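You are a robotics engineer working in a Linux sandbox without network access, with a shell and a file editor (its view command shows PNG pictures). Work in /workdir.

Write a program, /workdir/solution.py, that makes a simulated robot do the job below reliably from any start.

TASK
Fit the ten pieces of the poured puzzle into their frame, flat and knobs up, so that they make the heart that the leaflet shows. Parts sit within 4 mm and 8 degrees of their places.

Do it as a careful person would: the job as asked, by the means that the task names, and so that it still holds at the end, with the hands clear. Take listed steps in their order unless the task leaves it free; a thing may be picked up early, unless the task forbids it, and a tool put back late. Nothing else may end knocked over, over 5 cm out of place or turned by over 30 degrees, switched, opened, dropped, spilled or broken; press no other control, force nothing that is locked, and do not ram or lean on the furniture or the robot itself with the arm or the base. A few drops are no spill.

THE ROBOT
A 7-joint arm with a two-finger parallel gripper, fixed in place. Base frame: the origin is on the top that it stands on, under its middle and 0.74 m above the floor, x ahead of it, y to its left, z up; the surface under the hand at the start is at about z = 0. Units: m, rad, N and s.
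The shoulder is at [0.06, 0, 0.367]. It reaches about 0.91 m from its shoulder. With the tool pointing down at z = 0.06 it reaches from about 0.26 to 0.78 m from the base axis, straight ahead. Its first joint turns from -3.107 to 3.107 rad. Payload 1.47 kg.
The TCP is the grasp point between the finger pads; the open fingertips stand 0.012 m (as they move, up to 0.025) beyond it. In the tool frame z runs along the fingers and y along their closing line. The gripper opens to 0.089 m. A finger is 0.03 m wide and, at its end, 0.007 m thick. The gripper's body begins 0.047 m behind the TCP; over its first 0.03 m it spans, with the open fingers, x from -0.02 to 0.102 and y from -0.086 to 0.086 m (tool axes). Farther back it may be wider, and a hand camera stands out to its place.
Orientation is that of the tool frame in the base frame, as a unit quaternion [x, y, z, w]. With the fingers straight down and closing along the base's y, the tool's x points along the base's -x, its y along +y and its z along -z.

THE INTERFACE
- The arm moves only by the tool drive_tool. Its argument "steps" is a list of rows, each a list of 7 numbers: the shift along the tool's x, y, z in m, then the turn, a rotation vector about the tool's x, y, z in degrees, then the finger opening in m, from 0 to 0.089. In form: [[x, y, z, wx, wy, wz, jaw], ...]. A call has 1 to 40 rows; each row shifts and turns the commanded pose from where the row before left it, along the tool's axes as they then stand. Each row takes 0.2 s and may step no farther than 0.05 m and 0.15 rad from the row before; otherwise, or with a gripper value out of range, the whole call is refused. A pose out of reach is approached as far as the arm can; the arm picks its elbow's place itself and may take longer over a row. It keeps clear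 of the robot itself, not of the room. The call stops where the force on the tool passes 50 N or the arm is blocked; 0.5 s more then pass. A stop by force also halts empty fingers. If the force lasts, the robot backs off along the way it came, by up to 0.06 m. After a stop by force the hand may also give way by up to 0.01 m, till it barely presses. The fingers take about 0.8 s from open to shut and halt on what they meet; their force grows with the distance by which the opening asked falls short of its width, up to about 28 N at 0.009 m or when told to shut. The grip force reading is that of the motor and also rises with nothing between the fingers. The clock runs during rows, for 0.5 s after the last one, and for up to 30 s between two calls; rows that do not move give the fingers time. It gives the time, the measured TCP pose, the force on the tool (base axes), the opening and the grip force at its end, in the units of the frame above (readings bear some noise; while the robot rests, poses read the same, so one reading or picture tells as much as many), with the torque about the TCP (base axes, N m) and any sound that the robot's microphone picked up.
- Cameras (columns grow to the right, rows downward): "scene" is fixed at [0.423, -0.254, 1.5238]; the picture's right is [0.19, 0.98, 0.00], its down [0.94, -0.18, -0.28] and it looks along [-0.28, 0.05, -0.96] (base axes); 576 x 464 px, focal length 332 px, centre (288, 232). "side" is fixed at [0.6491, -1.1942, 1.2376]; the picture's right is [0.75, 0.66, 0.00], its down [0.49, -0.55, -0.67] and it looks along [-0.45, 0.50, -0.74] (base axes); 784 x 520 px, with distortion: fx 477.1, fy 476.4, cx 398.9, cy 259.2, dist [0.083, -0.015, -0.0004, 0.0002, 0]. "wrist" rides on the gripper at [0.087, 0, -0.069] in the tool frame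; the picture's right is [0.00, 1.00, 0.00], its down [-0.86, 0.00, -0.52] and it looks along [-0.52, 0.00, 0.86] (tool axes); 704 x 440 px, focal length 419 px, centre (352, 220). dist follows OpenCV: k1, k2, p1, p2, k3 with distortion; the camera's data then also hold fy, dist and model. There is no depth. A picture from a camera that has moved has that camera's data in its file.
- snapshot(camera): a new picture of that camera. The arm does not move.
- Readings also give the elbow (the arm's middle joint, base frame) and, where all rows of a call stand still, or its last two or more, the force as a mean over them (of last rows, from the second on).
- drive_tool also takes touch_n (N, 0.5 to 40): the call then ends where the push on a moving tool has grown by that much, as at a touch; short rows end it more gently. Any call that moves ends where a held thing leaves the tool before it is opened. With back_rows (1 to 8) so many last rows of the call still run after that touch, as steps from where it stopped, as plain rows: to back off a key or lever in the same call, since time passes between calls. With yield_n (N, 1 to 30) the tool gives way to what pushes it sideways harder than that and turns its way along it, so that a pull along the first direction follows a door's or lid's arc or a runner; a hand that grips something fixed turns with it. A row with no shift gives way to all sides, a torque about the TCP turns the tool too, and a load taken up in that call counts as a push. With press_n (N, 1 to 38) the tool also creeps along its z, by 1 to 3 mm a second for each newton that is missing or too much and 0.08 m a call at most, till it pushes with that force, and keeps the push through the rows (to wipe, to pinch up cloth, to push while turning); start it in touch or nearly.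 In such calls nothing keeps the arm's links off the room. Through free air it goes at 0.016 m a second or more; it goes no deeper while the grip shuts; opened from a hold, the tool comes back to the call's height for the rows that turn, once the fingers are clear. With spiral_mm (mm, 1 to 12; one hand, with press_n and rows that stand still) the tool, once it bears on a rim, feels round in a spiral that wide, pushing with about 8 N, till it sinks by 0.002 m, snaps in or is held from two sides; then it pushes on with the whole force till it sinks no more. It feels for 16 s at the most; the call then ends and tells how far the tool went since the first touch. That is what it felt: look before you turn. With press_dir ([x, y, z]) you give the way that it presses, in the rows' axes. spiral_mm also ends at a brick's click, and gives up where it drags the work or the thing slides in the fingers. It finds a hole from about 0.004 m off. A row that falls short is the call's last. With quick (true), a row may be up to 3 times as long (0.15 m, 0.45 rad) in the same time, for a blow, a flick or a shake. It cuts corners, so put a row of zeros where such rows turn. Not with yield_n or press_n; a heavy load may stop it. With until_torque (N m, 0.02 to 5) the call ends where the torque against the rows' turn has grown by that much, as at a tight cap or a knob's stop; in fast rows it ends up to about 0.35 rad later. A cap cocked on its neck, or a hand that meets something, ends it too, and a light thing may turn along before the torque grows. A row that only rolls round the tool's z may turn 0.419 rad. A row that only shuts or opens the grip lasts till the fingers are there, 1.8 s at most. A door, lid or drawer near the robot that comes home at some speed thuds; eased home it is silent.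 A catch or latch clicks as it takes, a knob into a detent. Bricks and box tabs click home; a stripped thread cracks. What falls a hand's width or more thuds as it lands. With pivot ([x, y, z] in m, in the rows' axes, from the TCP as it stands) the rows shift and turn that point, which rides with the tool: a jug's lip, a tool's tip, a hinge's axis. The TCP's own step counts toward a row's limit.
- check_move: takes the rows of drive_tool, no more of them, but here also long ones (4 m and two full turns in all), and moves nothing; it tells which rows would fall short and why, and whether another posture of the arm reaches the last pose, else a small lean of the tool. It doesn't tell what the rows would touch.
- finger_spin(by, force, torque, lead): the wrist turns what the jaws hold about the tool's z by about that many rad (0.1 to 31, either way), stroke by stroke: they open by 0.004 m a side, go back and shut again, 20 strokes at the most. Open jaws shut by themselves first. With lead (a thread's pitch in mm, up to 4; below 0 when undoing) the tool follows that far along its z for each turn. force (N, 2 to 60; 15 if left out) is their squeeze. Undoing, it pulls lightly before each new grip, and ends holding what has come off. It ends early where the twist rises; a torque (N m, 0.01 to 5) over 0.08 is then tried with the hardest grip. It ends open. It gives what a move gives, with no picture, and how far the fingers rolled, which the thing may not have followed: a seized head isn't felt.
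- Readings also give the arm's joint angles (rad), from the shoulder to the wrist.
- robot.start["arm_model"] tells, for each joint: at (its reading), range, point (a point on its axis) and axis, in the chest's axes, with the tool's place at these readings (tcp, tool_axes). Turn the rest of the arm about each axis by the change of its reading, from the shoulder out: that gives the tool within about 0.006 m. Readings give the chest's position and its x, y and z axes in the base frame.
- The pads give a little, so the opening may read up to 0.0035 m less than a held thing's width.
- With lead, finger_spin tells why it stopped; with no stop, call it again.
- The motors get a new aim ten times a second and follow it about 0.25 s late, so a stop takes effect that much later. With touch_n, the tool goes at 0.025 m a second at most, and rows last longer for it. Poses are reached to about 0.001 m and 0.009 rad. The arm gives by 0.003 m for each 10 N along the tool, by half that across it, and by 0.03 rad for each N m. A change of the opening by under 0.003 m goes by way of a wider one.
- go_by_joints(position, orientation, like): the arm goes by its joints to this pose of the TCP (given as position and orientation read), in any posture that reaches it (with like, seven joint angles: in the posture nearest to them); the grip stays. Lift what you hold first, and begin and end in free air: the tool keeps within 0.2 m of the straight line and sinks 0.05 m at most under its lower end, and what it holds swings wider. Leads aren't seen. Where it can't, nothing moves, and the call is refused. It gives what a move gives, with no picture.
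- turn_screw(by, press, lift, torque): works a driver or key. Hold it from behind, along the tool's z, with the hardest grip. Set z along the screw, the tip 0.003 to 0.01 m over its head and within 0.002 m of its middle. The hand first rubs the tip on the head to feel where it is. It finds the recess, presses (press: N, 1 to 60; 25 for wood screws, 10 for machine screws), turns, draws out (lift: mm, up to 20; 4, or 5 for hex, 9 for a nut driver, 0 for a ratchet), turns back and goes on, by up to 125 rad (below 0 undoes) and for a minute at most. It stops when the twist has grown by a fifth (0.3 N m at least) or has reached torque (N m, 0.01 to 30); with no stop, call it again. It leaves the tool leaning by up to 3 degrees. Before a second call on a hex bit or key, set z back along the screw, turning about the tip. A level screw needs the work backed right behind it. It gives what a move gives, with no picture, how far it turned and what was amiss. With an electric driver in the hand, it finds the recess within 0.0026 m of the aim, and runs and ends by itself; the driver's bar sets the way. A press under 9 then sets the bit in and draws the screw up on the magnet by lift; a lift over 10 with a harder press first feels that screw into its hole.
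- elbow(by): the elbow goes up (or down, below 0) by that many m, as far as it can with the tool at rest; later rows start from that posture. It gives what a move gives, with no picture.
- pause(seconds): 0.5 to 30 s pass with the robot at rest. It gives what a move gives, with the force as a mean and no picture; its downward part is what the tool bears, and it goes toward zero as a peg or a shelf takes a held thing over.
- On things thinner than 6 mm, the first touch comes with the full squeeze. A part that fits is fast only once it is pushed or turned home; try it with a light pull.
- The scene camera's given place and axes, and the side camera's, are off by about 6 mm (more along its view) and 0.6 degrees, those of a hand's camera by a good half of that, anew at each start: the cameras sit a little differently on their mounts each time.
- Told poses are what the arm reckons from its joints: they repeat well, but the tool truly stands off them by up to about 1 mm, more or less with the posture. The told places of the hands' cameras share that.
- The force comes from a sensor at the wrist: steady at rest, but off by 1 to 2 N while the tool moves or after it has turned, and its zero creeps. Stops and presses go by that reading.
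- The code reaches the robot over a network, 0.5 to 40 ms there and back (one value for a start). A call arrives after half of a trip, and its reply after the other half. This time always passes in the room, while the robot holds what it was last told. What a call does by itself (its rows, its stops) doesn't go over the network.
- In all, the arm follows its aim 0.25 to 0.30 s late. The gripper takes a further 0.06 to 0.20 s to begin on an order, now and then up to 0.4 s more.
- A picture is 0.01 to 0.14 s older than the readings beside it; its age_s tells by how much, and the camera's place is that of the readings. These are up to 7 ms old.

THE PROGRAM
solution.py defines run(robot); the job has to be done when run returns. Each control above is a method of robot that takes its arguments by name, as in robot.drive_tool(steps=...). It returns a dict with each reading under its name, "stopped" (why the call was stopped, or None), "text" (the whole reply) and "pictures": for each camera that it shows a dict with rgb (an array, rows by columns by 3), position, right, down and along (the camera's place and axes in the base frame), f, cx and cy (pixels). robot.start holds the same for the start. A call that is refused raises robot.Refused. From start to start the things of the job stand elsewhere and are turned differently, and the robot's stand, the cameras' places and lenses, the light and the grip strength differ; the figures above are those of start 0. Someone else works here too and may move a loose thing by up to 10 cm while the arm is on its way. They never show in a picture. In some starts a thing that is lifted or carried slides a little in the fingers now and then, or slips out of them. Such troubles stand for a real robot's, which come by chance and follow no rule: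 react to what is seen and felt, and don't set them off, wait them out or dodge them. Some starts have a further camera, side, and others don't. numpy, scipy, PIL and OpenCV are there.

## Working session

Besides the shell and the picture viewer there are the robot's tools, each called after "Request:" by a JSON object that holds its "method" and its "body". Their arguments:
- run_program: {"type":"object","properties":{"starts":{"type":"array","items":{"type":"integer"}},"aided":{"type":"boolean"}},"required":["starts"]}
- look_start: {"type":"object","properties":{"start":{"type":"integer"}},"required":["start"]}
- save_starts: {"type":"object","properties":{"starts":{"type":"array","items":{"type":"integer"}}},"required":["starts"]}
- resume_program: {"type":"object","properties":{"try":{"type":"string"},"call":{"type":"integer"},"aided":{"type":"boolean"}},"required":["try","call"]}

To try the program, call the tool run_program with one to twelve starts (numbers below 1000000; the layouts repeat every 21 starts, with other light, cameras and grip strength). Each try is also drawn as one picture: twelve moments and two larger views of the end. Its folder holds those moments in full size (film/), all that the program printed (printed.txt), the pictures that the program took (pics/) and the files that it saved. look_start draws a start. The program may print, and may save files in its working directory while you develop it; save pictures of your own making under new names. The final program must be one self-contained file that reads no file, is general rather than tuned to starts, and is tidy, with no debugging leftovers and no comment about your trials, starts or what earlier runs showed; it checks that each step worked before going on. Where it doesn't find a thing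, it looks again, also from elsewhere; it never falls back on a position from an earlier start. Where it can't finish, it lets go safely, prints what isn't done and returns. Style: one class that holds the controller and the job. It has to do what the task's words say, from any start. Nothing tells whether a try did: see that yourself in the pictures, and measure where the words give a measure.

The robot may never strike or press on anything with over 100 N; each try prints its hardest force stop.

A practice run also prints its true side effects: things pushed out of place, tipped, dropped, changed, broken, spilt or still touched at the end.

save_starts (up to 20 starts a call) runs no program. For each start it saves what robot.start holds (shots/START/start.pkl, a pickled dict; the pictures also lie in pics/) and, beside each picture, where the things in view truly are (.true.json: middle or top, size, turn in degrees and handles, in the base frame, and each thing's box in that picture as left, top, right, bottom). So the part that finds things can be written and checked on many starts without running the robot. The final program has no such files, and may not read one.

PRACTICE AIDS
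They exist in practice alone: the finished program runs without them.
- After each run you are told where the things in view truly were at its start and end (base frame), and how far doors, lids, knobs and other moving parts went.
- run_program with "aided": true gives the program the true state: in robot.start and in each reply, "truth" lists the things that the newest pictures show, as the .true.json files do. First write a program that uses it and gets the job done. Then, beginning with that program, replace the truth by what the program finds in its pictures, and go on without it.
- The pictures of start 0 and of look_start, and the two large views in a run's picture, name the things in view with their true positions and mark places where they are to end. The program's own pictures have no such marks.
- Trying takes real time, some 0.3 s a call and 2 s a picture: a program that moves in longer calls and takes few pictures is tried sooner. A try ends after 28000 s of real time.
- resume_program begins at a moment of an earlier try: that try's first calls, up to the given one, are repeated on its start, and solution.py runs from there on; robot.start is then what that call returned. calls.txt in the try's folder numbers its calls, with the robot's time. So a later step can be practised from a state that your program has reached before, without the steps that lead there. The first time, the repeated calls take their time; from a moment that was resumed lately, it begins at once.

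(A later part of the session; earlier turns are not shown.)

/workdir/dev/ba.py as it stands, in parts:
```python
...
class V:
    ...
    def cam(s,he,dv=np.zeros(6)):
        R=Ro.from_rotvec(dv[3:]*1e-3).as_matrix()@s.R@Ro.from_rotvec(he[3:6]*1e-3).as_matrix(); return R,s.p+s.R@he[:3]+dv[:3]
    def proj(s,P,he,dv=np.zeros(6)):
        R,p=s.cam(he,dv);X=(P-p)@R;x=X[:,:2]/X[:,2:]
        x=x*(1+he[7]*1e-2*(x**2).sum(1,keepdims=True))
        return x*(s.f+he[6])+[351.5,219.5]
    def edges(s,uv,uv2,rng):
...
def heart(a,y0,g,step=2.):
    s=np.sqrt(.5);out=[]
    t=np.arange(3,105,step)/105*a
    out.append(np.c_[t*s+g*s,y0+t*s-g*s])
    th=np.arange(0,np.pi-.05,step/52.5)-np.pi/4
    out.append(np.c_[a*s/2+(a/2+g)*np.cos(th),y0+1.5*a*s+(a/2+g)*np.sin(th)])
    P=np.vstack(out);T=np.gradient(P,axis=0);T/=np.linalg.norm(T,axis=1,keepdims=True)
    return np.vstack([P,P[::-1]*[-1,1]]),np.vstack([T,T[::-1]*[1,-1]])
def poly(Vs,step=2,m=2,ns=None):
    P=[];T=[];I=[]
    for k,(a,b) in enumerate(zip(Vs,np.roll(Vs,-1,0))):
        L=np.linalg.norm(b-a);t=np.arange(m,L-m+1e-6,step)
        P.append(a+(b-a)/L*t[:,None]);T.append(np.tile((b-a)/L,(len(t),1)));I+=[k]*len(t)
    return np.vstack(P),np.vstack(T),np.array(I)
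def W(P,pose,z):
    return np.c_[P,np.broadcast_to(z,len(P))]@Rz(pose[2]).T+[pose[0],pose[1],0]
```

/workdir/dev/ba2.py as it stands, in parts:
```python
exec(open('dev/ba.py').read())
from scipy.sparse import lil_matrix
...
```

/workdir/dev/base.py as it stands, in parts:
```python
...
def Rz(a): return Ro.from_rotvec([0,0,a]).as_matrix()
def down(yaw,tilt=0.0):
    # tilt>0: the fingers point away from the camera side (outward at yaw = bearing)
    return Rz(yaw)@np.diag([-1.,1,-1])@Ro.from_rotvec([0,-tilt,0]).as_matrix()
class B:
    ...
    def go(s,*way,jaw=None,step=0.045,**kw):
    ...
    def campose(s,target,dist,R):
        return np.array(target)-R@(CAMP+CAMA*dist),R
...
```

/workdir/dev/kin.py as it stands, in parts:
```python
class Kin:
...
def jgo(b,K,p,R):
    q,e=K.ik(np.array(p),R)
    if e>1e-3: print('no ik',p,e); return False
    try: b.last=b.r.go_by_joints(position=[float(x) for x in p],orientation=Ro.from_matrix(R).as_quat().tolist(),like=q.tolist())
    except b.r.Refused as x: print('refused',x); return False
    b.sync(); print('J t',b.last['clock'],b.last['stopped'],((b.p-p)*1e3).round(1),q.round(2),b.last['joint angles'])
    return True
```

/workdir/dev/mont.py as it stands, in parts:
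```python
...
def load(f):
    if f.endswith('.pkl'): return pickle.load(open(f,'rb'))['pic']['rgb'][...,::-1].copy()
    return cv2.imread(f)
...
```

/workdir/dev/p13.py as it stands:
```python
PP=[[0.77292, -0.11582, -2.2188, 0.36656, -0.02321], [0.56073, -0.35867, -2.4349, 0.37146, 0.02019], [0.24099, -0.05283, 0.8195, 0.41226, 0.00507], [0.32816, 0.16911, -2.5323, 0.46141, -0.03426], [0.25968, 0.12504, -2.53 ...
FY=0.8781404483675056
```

View /workdir/v/b.png

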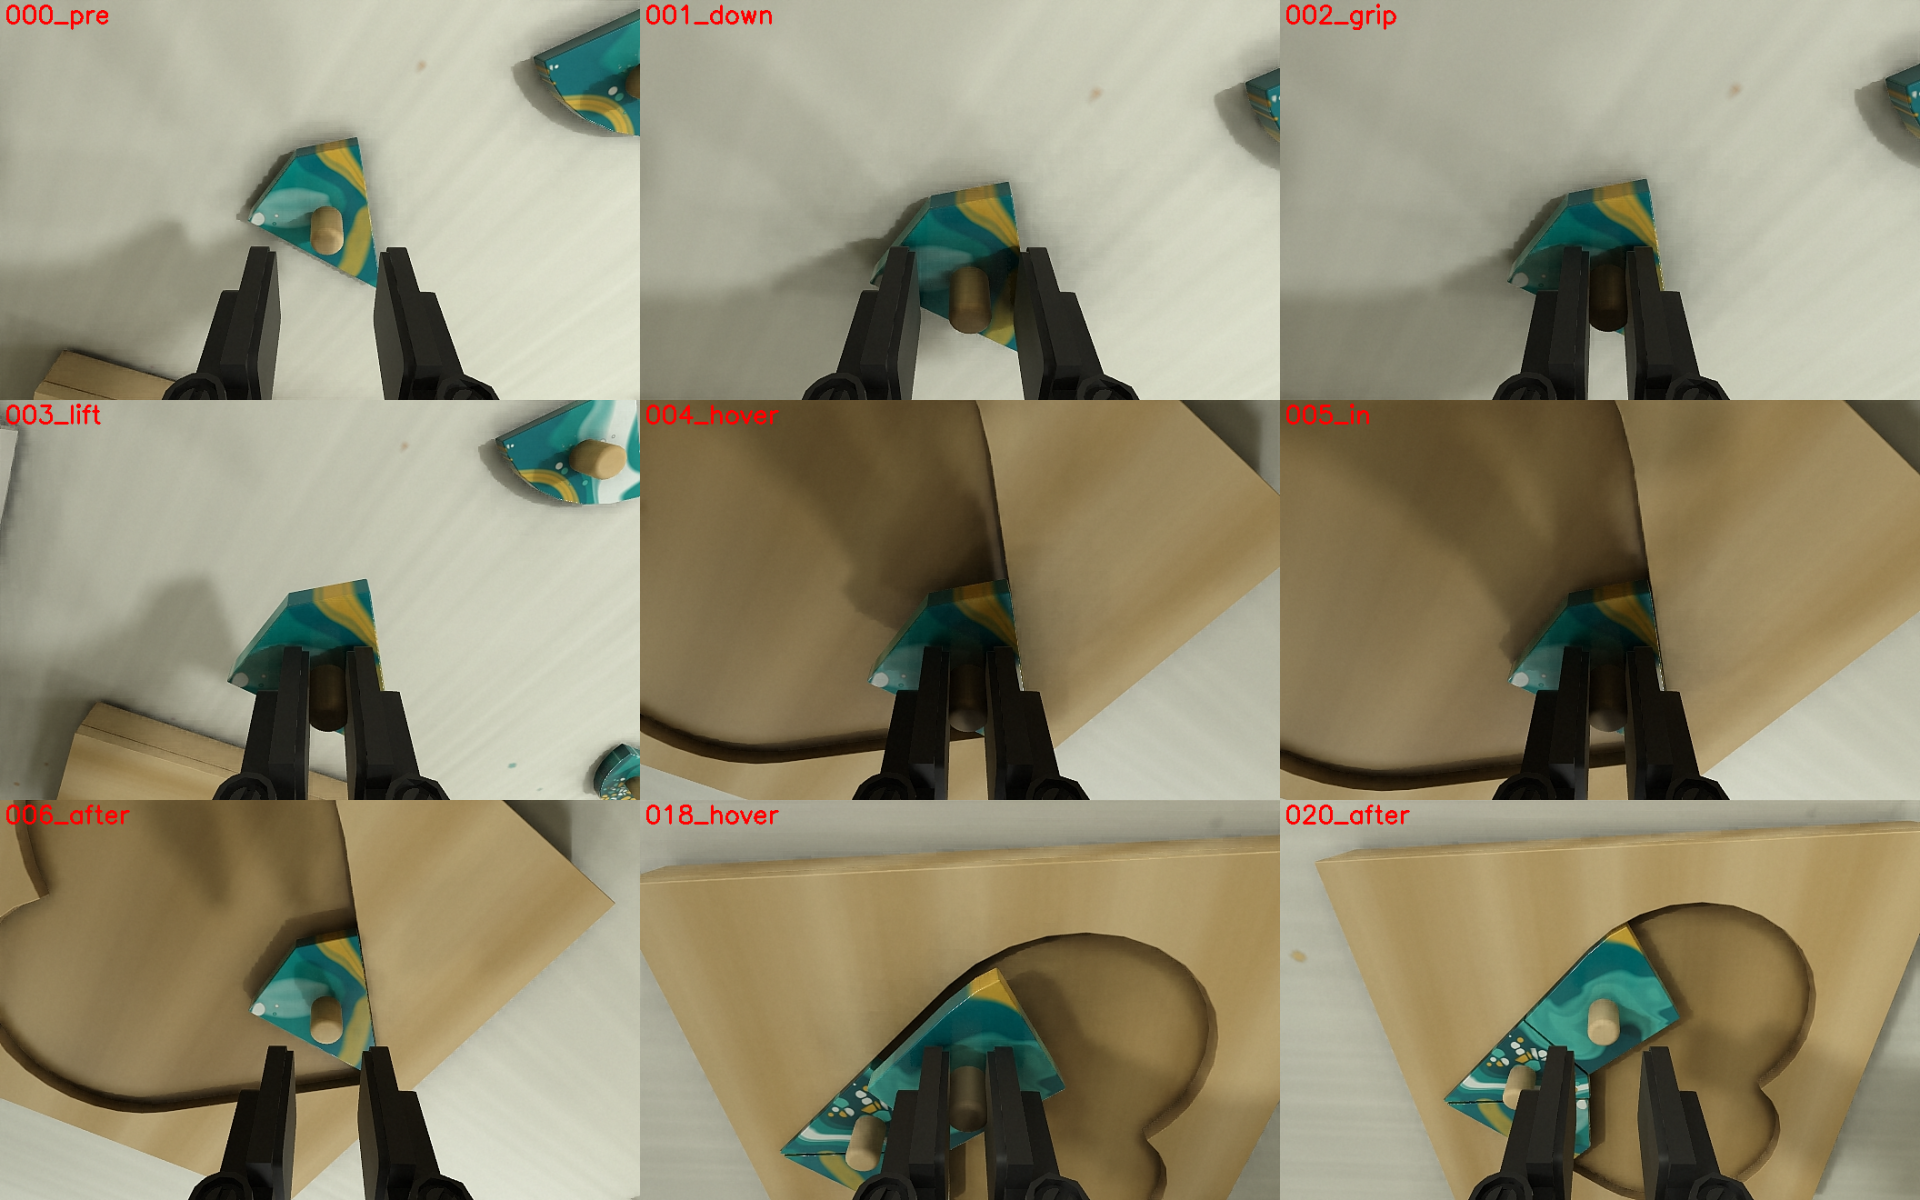

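```bash
cd /workdir; sed -n 2,27p runs/006_start13/printed.txt | sed -E 's/deg \[[^]]*\]//'; grep -A3 "STOP" runs/006_start13/printed.txt | grep -o "'position': [^]]*]"
```

```text
t 5.3 err mm [1.2 1.4 0.8]  [-0.316, 0.298, -0.045, 2.438, 0.04, 0.407, 0.246]
zero moves
t 6.1 err mm [0.4 1.  0.3]  [-0.316, 0.297, -0.045, 2.442, 0.042, 0.401, 0.244]
t 6.9 err mm [0.5 1.  0.4]  [-0.316, 0.297, -0.045, 2.442, 0.042, 0.401, 0.244]
t 7.7 err mm [0.5 0.9 0.4]  [-0.316, 0.297, -0.045, 2.442, 0.042, 0.401, 0.244]
0.3mm moves
t 8.5 err mm [0.2 1.  0.4]  [-0.316, 0.297, -0.045, 2.442, 0.042, 0.401, 0.244]
t 9.3 err mm [0.9 1.  0.3]  [-0.314, 0.3, -0.045, 2.438, 0.042, 0.403, 0.246]
t 10.1 err mm [0.5 1.  0.3]  [-0.314, 0.3, -0.045, 2.438, 0.042, 0.401, 0.246]
t 10.8 err mm [0.2 0.9 0.3]  [-0.314, 0.3, -0.045, 2.438, 0.042, 0.403, 0.246]
t 11.6 err mm [-0.1  0.9  0.3]  [-0.314, 0.3, -0.045, 2.438, 0.042, 0.401, 0.246]
t 12.4 err mm [0.2 0.6 0.3]  [-0.314, 0.3, -0.045, 2.438, 0.042, 0.403, 0.246]
t 13.2 err mm [0.5 0.3 0.3]  [-0.314, 0.3, -0.045, 2.438, 0.042, 0.403, 0.246]
t 14.0 err mm [0.6 1.3 0.4]  [-0.312, 0.298, -0.045, 2.44, 0.04, 0.401, 0.248]
t 14.8 err mm [0.9 0.9 0.4]  [-0.312, 0.298, -0.045, 2.44, 0.042, 0.401, 0.248]
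t 15.6 err mm [1.2 0.6 0.4]  [-0.312, 0.298, -0.045, 2.44, 0.042, 0.401, 0.248]
3mm down
t 16.3 err mm [0.1 1.5 0.1]  [-0.312, 0.305, -0.044, 2.443, 0.042, 0.391, 0.248]
t 17.1 err mm [0.7 0.6 0.2]  [-0.314, 0.316, -0.044, 2.44, 0.044, 0.384, 0.246]
t 17.9 err mm [1.4 0.9 0.3]  [-0.314, 0.326, -0.042, 2.438, 0.045, 0.375, 0.246]
t 18.7 err mm [ 0.   0.7 -0.3]  [-0.316, 0.335, -0.042, 2.44, 0.047, 0.367, 0.243]
t 19.5 err mm [1.  0.8 0.1]  [-0.316, 0.344, -0.04, 2.436, 0.047, 0.36, 0.243]
up
t 20.3 err mm [1.4 1.  0.5]  [-0.314, 0.335, -0.042, 2.438, 0.047, 0.367, 0.244]
t 21.1 err mm [0.8 1.1 0.6]  [-0.314, 0.325, -0.044, 2.44, 0.045, 0.375, 0.246]
t 21.9 err mm [0.3 1.  0.5]  [-0.312, 0.314, -0.044, 2.442, 0.044, 0.384, 0.246]
'position': [0.6417, -0.1254, 0.0333]
'position': [0.4821, -0.006, 0.0541]
'position': [0.3291, 0.1698, 0.0332]
'position': [0.462, -0.0344, 0.055]
'position': [0.26, 0.1252, 0.0331]
'position': [0.4117, -0.0358, 0.0553]
```

```bash
cd /workdir; cat dev/base.py dev/kin.py dev/p13.py > solution.py; cat >> solution.py <<'E'
def run(robot):
    b=B(robot);K=Kin(robot.start)
    def snap(n):
        x=robot.snapshot(camera='wrist'); d={k:v for k,v in b.last.items() if k!='pictures'}; d['pic']=dict(x['pictures']['wrist']);d['cmd']=(b.p.copy(),b.R.copy())
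        pickle.dump(d,open(f'{b.n:03d}_{n}.pkl','wb')); b.n+=1
    def J(p,R):
        jgo(b,K,np.array(p),R);b.p=np.array(p);b.R=R
    J([.435,.008,0.25],down(2.5))
    b.go((b.p,b.R),jaw=0.03)
    J([.435,.008,0.14],down(2.5));snap('j')
    b.go((b.p,b.R));snap('0')
    for i in range(5): b.go((b.p+[.0003,0,0],b.R));snap('x')
    for i in range(5): b.go((b.p+[-.0003,0.0003,0],b.R));snap('xy')
    for i in range(3): b.go((b.p+[0,-.0003,0],b.R));snap('y')
    for i in range(3): b.go((b.p+[0,0,-.005],b.R));snap('z')
    for i in range(3): b.go((b.p,Rz(.004)@b.R));snap('r')
    for i in range(2): b.go((b.p,Rz(-.004)@b.R));snap('r')
    for d in ([.03,0,0],[-.03,0.03,0],[0,-.03,.03]):
        b.go((b.p+d,b.R));snap('big');b.last=robot.pause(seconds=.5);snap('p')
    for a in (1.5,3.5,4.5,5.5):
        J([.435,.008,0.14],down(a));snap('j');b.go((b.p,b.R));snap('0')
    for k,ys in ((0,(-.4,.4)),(2,(-.5,0,.5)),(4,(-.5,.5)),(3,(-.5,.5))):
        x,y=PP[k][:2];be=np.arctan2(y,x-.06)
        for dy in ys:
            p,R=b.campose([x,y,.008],.15,down(be+np.pi+dy,-.5 if k==0 else 0))
            if k: p=np.array([x,y,.07])-R@[.045,0,0]
            b.go(([*b.p[:2],.14],b.R));J([*p[:2],.14],R);b.go((p,R),jaw=.089);b.last=robot.pause(seconds=.5);snap(f'p{k}')
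E
```

```text
(no output)
```

Request:
{"method": "run_program", "body": {"starts": [13], "aided": true}}

```text
start 13: the program ran to its end; ended at 85 s after 116 calls; force stops 0; side effects: none; picture: runs/007_start13/film.png
truly, at the start (base frame, m): puzzle frame middle [0.435, 0.009, 0.013], turned 51.0 degrees; puzzle piece middle [0.772, -0.119, 0.012], turned -127.0 degrees; puzzle piece middle [0.559, -0.356, 0.012], turned -140.0 degrees; puzzle piece middle [0.241, -0.058, 0.012], turned 47.0 degrees; puzzle piece middle [0.331, 0.178, 0.012], turned -145.0 degrees; puzzle piece middle [0.26, 0.126, 0.012], turned -145.0 degrees; puzzle piece middle [0.276, 0.326, 0.012], turned -29.0 degrees; puzzle piece middle [0.64, -0.136, 0.012], turned -46.0 degrees; puzzle piece middle [0.447, -0.296, 0.012], turned -29.0 degrees; puzzle piece middle [0.219, 0.257, 0.012], turned 93.0 degrees; puzzle piece middle [0.669, -0.235, 0.012], turned 113.0 degrees; puzzle leaflet middle [0.643, 0.195, 0.133], turned -44.0 degrees
truly, at the end (base frame, m): puzzle frame middle [0.435, 0.009, 0.013], turned 51.0 degrees; puzzle piece middle [0.772, -0.119, 0.012], turned -127.0 degrees; puzzle piece middle [0.559, -0.356, 0.012], turned -140.0 degrees; puzzle piece middle [0.241, -0.058, 0.012], turned 47.0 degrees; puzzle piece middle [0.331, 0.178, 0.012], turned -145.0 degrees; puzzle piece middle [0.26, 0.126, 0.012], turned -145.0 degrees; puzzle piece middle [0.276, 0.326, 0.012], turned -29.0 degrees; puzzle piece middle [0.64, -0.136, 0.012], turned -46.0 degrees; puzzle piece middle [0.447, -0.296, 0.012], turned -29.0 degrees; puzzle piece middle [0.219, 0.257, 0.012], turned 93.0 degrees; puzzle piece middle [0.669, -0.235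, 0.012], turned 113.0 degrees; puzzle leaflet middle [0.643, 0.195, 0.133], turned -44.0 degrees
rr mm [-0.2  0.4  0.3] deg [ 0.1   0.06 -0.07] [-0.126, 0.752, -0.009, 1.674, -0.66, 0.319, 1.019]
J t 55.5 None [ 0.2  0.6 -0.1] [-0.19  0.75  0.    1.67  0.67  0.32 -1.03] [-0.213, 0.754, 0.03, 1.674, 0.641, 0.316, -1.007]
t 56.6 err mm [-0.4 -0.1 -0.2] deg [ 0.21 -0.01 -0.12] [-0.278, 0.953, 0.129, 1.597, 0.674, 0.185, -1.101]
t 58.8 err mm [-0.1  0.2  0.2] deg [ 0.21 -0.01 -0.12] [-0.223, 0.752, 0.042, 1.676, 0.621, 0.311, -0.993]
no ik [ 0.20912587 -0.02105458  0.14      ] 0.16736579374610483
t 60.0 err mm [560.6 -95.1   8.5] deg [ -8.01 -28.87  57.4 ] [-0.183, 0.976, 0.024, 1.468, 0.642, 0.29, -0.995]
t 62.0 err mm [ 526.6 -103.1   -0.9] deg [ -8.12 -28.82  57.28] [-0.208, 0.75, 0.024, 1.681, 0.648, 0.309, -1.012]
no ik [ 0.19779265 -0.04022093  0.14      ] 0.17392888227032915
t 63.2 err mm [572.2 -76.    8. ] deg [ -0.72 -29.    29.39] [-0.19, 0.979, 0.035, 1.466, 0.625, 0.286, -0.983]
t 65.4 err mm [539.4 -84.2   0. ] deg [ -0.73 -29.11  29.38] [-0.216, 0.752, 0.035, 1.676, 0.628, 0.307, -1.0]
no ik [ 0.19703564 -0.06247441  0.14      ] 0.16689619085812102
t 66.5 err mm [572.3 -54.1   8.1] deg [  6.52 -27.94   1.35] [-0.201, 0.977, 0.045, 1.471, 0.607, 0.281, -0.974]
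t 68.8 err mm [ 5.4e+02 -6.2e+01 -2.0e-01] deg [  6.42 -28.07   1.23] [-0.206, 0.752, 0.021, 1.676, 0.651, 0.311, -1.016]
no ik [0.21475953 0.12236573 0.14      ] 0.026073330048221384
t 69.8 err mm [ 555.7 -238.4    8.9] deg [  4.21 -28.41  10.13] [-0.187, 0.977, 0.031, 1.464, 0.628, 0.288, -0.984]
t 72.0 err mm [ 5.229e+02 -2.466e+02  2.000e-01] deg [  4.21 -28.52  10.13] [-0.215, 0.754, 0.031, 1.676, 0.632, 0.309, -1.002]
no ik [0.23765969 0.08579582 0.14      ] 0.025962837659429486
t 73.1 err mm [ 531.7 -202.1    8.4] deg [ 17.78 -23.53 -46.06] [-0.197, 0.976, 0.044, 1.471, 0.613, 0.283, -0.977]
t 75.3 err mm [ 4.996e+02 -2.102e+02 -2.000e-01] deg [ 17.83 -23.62 -45.94] [-0.225, 0.754, 0.044, 1.677, 0.616, 0.304, -0.993]
J t 77.9 None [-0.6 -0.4  0.1] [ 0.64 -0.22  0.    2.93 -0.    0.44  0.58] [0.625, -0.223, 0.017, 2.927, 0.005, 0.438, 0.576]
t 78.8 err mm [-0.1 -0.1  0.1] deg [-0.12  0.23 -0.04] [0.618, 0.136, 0.017, 2.906, -0.016, 0.103, 0.588]
t 80.9 err mm [-0.  -0.3  0. ] deg [ 0.   -0.11 -0.04] [0.607, -0.223, 0.037, 2.929, 0.017, 0.435, 0.565]
J t 83.0 None [ 0.1 -0.4 -0.2] [ 0.48 -0.22  0.    2.92 -0.    0.44 -0.58] [0.494, -0.218, -0.014, 2.923, 0.007, 0.44, -0.59]
t 84.0 err mm [-0.1 -0.2  0.3] deg [-0.27  0.24  0.04] [0.487, 0.134, -0.003, 2.904, -0.007, 0.106, -0.572]
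```

```bash
cd /workdir; cat > t.py <<'E'
exec(open('dev/ba.py').read())
x=np.load('dev/x13.npy')
RP,RT,_=poly(np.array([[-110,-105],[110,-105],[110,105],[-110,105.]]),2)
P,T=heart(105,x[11],x[12],1);P=np.vstack([P,RP]);T=np.vstack([T,RT]);P,P2=W(P,x[8:11],26),W(P+T*.1,x[8:11],26)
MR=np.array([[0,-.8559,-.5171],[1,0,0],[0,-.5171,.8559]]);MP=np.array([86.7,0,-69.])
for f in sorted(glob.glob('runs/007_start13/*.pkl'))[:37]:
    v=V(f);dv=np.zeros(6)
    for rng in(6,3,1.5,1.5):
        m=v.edges(v.proj(P,x,dv),v.proj(P2,x,dv),rng);ok=m[2]&(m[0][:,1]<265)
        dv=least_squares(lambda dv:((v.proj(P,x,dv)-m[0])*m[1]).sum(1)[ok],dv,loss='cauchy',f_scale=rng/5).x
    R,p=v.cam(np.zeros(8),dv);Rt=R@MR.T;pt=p-Rt@MP;cp,cR=v.d['cmd']
    Rq=v.R@MR.T;pq=v.p-Rq@MP
    e=np.array([0,0,110.])
    print(f[-12:-4].ljust(9),'true-cmd',(pt+Rt@e-cp*1e3-cR@e).round(2),(Ro.from_matrix(Rt@cR.T).as_rotvec()*1e3).round(1),'  told-cmd',(pq+Rq@e-cp*1e3-cR@e).round(2),(Ro.from_matrix(Rq@cR.T).as_rotvec()*1e3).round(1),(pq-np.array(v.d['position'])*1e3).round(1))
E
python3 t.py
```

```text
13/000_j  true-cmd [-0.    0.02 -0.09] [-3.5  2.7 -0.5]   told-cmd [-0.01  0.1  -0.4 ] [-1.7  2.6 -0.1] [0.7 0.3 0.2]
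13/001_0  true-cmd [0.57 0.06 0.27] [-3.7 -1.1 -0.5]   told-cmd [0.54 0.35 0.08] [-1.3  0.6  0. ] [0.7 0.5 0.3]
13/002_x  true-cmd [0.34 0.06 0.29] [-3.8 -1.  -0.4]   told-cmd [0.34 0.35 0.08] [-1.3  0.6  0. ] [0.7 0.5 0.3]
13/003_x  true-cmd [0.02 0.06 0.27] [-3.8 -1.  -0.5]   told-cmd [0.03 0.34 0.07] [-1.4  0.6  0. ] [0.7 0.5 0.3]
13/004_x  true-cmd [0.8  0.17 0.27] [-3.6 -1.1 -0.3]   told-cmd [ 0.61  0.54 -0.01] [-1.3  0.7  0.2] [ 0.5  0.3 -0. ]
13/005_x  true-cmd [0.39 0.16 0.23] [-3.5 -0.9 -0.5]   told-cmd [ 0.19  0.54 -0.11] [-1.3  0.8  0.1] [ 0.5  0.4 -0.1]
13/006_x  true-cmd [0.11 0.17 0.24] [-3.6 -0.9 -0.4]   told-cmd [-0.    0.55 -0.11] [-1.3  0.8  0.1] [ 0.6  0.3 -0.1]
3/007_xy  true-cmd [ 0.4  -0.13  0.24] [-3.6 -0.8 -0.4]   told-cmd [ 0.2   0.25 -0.11] [-1.3  0.8  0.1] [ 0.5  0.4 -0.1]
3/008_xy  true-cmd [ 0.7  -0.45  0.25] [-3.6 -0.8 -0.4]   told-cmd [ 0.5  -0.05 -0.11] [-1.3  0.8  0.1] [ 0.5  0.4 -0.1]
3/009_xy  true-cmd [0.91 0.41 0.21] [-3.9 -0.8  0. ]   told-cmd [ 0.98  0.29 -0.12] [-1.5  0.8  0.4] [ 0.9 -0.3 -0.2]
3/010_xy  true-cmd [ 1.22 -0.01  0.19] [-4.  -1.3 -0.5]   told-cmd [ 1.29 -0.09 -0.12] [-1.5  0.8  0.1] [ 0.9 -0.3 -0.2]
3/011_xy  true-cmd [ 0.42 -0.42  0.12] [-3.8 -0.8 -0.4]   told-cmd [ 0.32 -0.23  0.09] [-1.2  0.7 -0. ] [0.7 0.1 0.2]
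13/012_y  true-cmd [ 0.55 -0.11  0.19] [-3.8 -0.8 -0.4]   told-cmd [0.44 0.07 0.18] [-1.2  0.6 -0. ] [0.7 0.  0.3]
13/013_y  true-cmd [0.52 0.2  0.18] [-3.7 -0.7 -0.4]   told-cmd [0.43 0.36 0.18] [-1.3  0.6 -0. ] [0.7 0.  0.3]
13/014_y  true-cmd [0.52 0.5  0.18] [-3.8 -0.8 -0.4]   told-cmd [0.43 0.66 0.18] [-1.3  0.6 -0. ] [0.7 0.  0.3]
13/015_z  true-cmd [0.7  0.52 0.37] [-3.8 -0.6 -0.3]   told-cmd [0.58 0.65 0.3 ] [-1.3  0.9  0.1] [0.6 0.2 0.3]
13/016_z  true-cmd [ 0.96  0.55 -0.03] [-3.5 -0.6 -0.3]   told-cmd [ 1.03  0.96 -0.12] [-1.2  0.6  0. ] [ 0.4  0.2 -0. ]
13/017_z  true-cmd [-0.03  0.47 -0.43] [-3.6  0.3 -0.2]   told-cmd [ 0.1   0.67 -0.56] [-1.2  1.4 -0.1] [ 0.8 -0.1  0.1]
13/018_r  true-cmd [ 0.35  0.47 -0.02] [-3.6 -0.8 -4.1]   told-cmd [ 0.37  0.67 -0.23] [-1.2  0.4 -4.1] [ 0.7 -0.1  0.2]
13/019_r  true-cmd [ 0.34  0.47 -0.07] [-3.4 -0.8  0.5]   told-cmd [ 0.45  0.59 -0.43] [-1.1  0.3  0.5] [ 0.8 -0.2 -0. ]
13/020_r  true-cmd [ 0.35  0.48 -0.06] [-3.5 -0.8 -3.4]   told-cmd [ 0.45  0.6  -0.43] [-1.1  0.3 -3.4] [ 0.8 -0.2 -0. ]
13/021_r  true-cmd [ 0.34  0.49 -0.07] [-3.6 -0.9  0.6]   told-cmd [ 0.44  0.58 -0.43] [-1.1  0.3  0.7] [ 0.8 -0.2 -0. ]
13/022_r  true-cmd [ 0.34  0.48 -0.06] [-3.5 -0.7  4.6]   told-cmd [ 0.45  0.59 -0.43] [-1.1  0.3  4.6] [ 0.8 -0.2 -0. ]
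/023_big  true-cmd [ 0.42 -0.27 -0.11] [-2.5  0.8  4.3]   told-cmd [1.03 0.13 0.23] [-0.8  0.9  4.8] [0.6 0.  0.2]
13/024_p  true-cmd [ 0.45 -0.22  0.08] [-2.7 -1.3  4.4]   told-cmd [ 0.52  0.32 -0.11] [-0.9  0.4  4.6] [ 0.6  0.1 -0.1]
/025_big  true-cmd [ 1.32 -0.25 -0.22] [-5.8 -2.6 -0.8]   told-cmd [ 0.95  0.02 -0.04] [-2.3 -0.4  1.2] [ 0.8 -0.1  0.4]
13/026_p  true-cmd [ 1.37  0.16 -0.18] [-4.1 -1.3  1.4]   told-cmd [1.07 0.03 0.06] [-1.3  0.3  2.2] [ 0.6 -0.2  0.4]
/027_big  true-cmd [0.45 0.25 0.11] [-2.5 -2.2  2.8]   told-cmd [ 1.19 -0.22  0.18] [-0.5 -1.5  2.1] [ 1.  -0.2  0.2]
13/028_p  true-cmd [ 0.95 -0.06  0.2 ] [-3.6 -1.   1.9]   told-cmd [ 1.07 -0.12 -0.15] [-1.5  0.3  2.2] [ 0.8 -0.3  0. ]
13/029_j  true-cmd [ 0.03  0.08 -0.28] [-2.   3.1 -2.5]   told-cmd [ 0.02  0.25 -0.48] [-0.6  4.3 -1.9] [ 0.7 -0.1 -0.2]
13/030_0  true-cmd [ 0.18  0.13 -0.16] [-1.9  2.9  0.6]   told-cmd [ 0.21  0.27 -0.37] [-0.6  4.  -0. ] [ 0.8 -0.1 -0.2]
13/031_j  true-cmd [ 0.74 -0.89  0.02] [-4.  -4.4  2.3]   told-cmd [ 1.02 -0.96 -0.03] [-3.3 -1.6  0.8] [ 0.9 -0.2 -0. ]
13/032_0  true-cmd [ 0.86 -0.83  0.14] [-4.1 -5.   0.1]   told-cmd [ 1.13 -0.97  0.05] [-3.3 -1.9 -0.4] [ 0.9 -0.3 -0. ]
13/033_j  true-cmd [ 1.18 -0.36 -0.02] [ 3.6 -6.6 -2.2]   told-cmd [ 1.03 -0.37 -0.15] [ 1.  -4.  -0.1] [ 0.5 -0.2 -0.2]
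13/034_0  true-cmd [ 1.18 -0.12 -0.05] [ 3.4 -6.9 -2.1]   told-cmd [ 1.01 -0.05 -0.15] [ 1.  -4.  -1.5] [ 0.6 -0.3 -0.1]
13/035_j  true-cmd [ 1.39 -0.32 -0.06] [-1.8 -1.6  5. ]   told-cmd [ 1.15 -0.36 -0.18] [-1.3 -3.7  4. ] [ 0.7 -0.1  0. ]
13/036_0  true-cmd [ 1.36 -0.46 -0.05] [-1.7 -1.4  2. ]   told-cmd [ 1.16 -0.38 -0.17] [-1.4 -3.9  2.2] [ 0.7 -0.  -0.1]
```

```bash
cd /workdir; cat > t.py <<'E'
exec(open('dev/ba.py').read())
x=np.load('dev/x13.npy')
# recess facets
v=V('runs/006_start13/020_after.pkl');RP,RT,_=poly(np.array([[-110,-105],[110,-105],[110,105],[-110,105.]]),2)
P0,T0=heart(105,x[11],x[12],1);P=np.vstack([P0,RP]);T=np.vstack([T0,RT]);P,P2=W(P,x[8:11],26),W(P+T*.1,x[8:11],26)
im=np.full((500,1400,3),255,np.uint8);S=np.sqrt(.5);rows=[]
for f in sorted(glob.glob('runs/007_start13/*.pkl'))[26:37:2]+['runs/006_start13/020_after.pkl','runs/006_start13/018_hover.pkl','runs/006_start13/013_after.pkl']:
    v=V(f);dv=np.zeros(6)
    for rng in(6,3,1.5,2):
        m=v.edges(v.proj(P,x,dv),v.proj(P2,x,dv),rng);ok=m[2]&(m[0][:,1]<265)
        dv=least_squares(lambda dv:((v.proj(P,x,dv)-m[0])*m[1]).sum(1)[ok],dv,loss='cauchy',f_scale=rng/5).x
    R,p=v.cam(x,dv);d=np.c_[(m[0]-[351.5,219.5])/(v.f+x[6]),np.ones(len(P))]@R.T;Q=p+d*((26-p[2])/d[:,2:]);Q=((Q-[*x[8:10],0])@Rz(x[10]))[:len(P0)][ok[:len(P0)]]
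    a=(np.abs(Q[:,0])+Q[:,1]-x[11])*S;b=(-np.abs(Q[:,0])+Q[:,1]-x[11])*S
    th=np.degrees(np.arctan2(a-105,52.5-b));g=np.where(a>105,np.hypot(a-105,b-52.5)-52.5,-b);t=np.where(a>105,th,(a-105)*.8)
    rows+=list(zip(t,g))
    for tt,gg,q in zip(t,g,Q): cv2.circle(im,(int(450+tt*5),int(300-gg*150)),1,(255,0,0) if q[0]>0 else (0,0,255),-1)
for g in(0,.5,1):cv2.line(im,(0,int(300-g*150)),(1400,int(300-g*150)),(200,200,200))
for t in range(0,181,45):cv2.line(im,(450+t*5,0),(450+t*5,500),(200,200,200))
t,g=np.array(rows).T;k=(t>0)&(abs(g-.6)<.6);print([(n,round(float(np.mean((g[k]-g[k].mean())*np.cos(t[k]*2*np.pi*n/180))),3)) for n in range(8,22)],np.median(g[t<0]),np.median(g[k]))
# leaflet plane
vs=[V(f) for f in sorted(glob.glob('runs/005_start13/*leaf.pkl'))]
def rect(v,q,k=2):
    u,w=np.meshgrid(np.arange(-220*k,220*k)/k,np.arange(310*k,-10*k,-1)/k);t=np.radians(q[2])
    P=np.stack([u,q[0]+w*np.cos(t),w*np.sin(t)],-1).reshape(-1,3)@Rz(np.radians(q[1])).T+[643,195,0]
    uv=v.proj(P,x).reshape(*u.shape,2).astype(np.float32);ok=np.ones((440,704),np.float32);ok[295:,:210]=0;ok[295:,510:]=0
    return cv2.remap(v.im,uv,None,1),cv2.remap(ok,uv,None,1)>.99
def cost(q):
    r=[rect(v,q,.5) for v in vs];I=np.array([a[0].mean(2) for a in r]);M=np.array([a[1] for a in r]);mu=(I*M).sum(0)/np.maximum(M.sum(0),1);return (np.abs(I-mu)*M).sum()/(M*(M.sum(0)>1)).sum()
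from scipy.optimize import minimize
q=minimize(cost,[-96,-44,60],method='Nelder-Mead',options=dict(xatol=.05,fatol=.01)).x;print(q)
r=[rect(v,q) for v in vs];L=(sum(a*m[...,None] for a,m in r)/np.maximum(sum(m*1 for a,m in r),1)[...,None]).astype(np.uint8)[...,::-1]
out=np.zeros((1040,1400,3),np.uint8);out[:400]=im[:400];out[400:,:880]=L;cv2.imwrite('v/a.png',out)
E
python3 t.py
```

```text
[(8, -0.004), (9, -0.004), (10, 0.002), (11, 0.001), (12, 0.004), (13, 0.005), (14, 0.003), (15, 0.061), (16, -0.002), (17, 0.004), (18, 0.0), (19, 0.001), (20, -0.0), (21, -0.002)] 0.6256087735594079 0.5698816625926639
[-100.481  -43.774   59.877]
```

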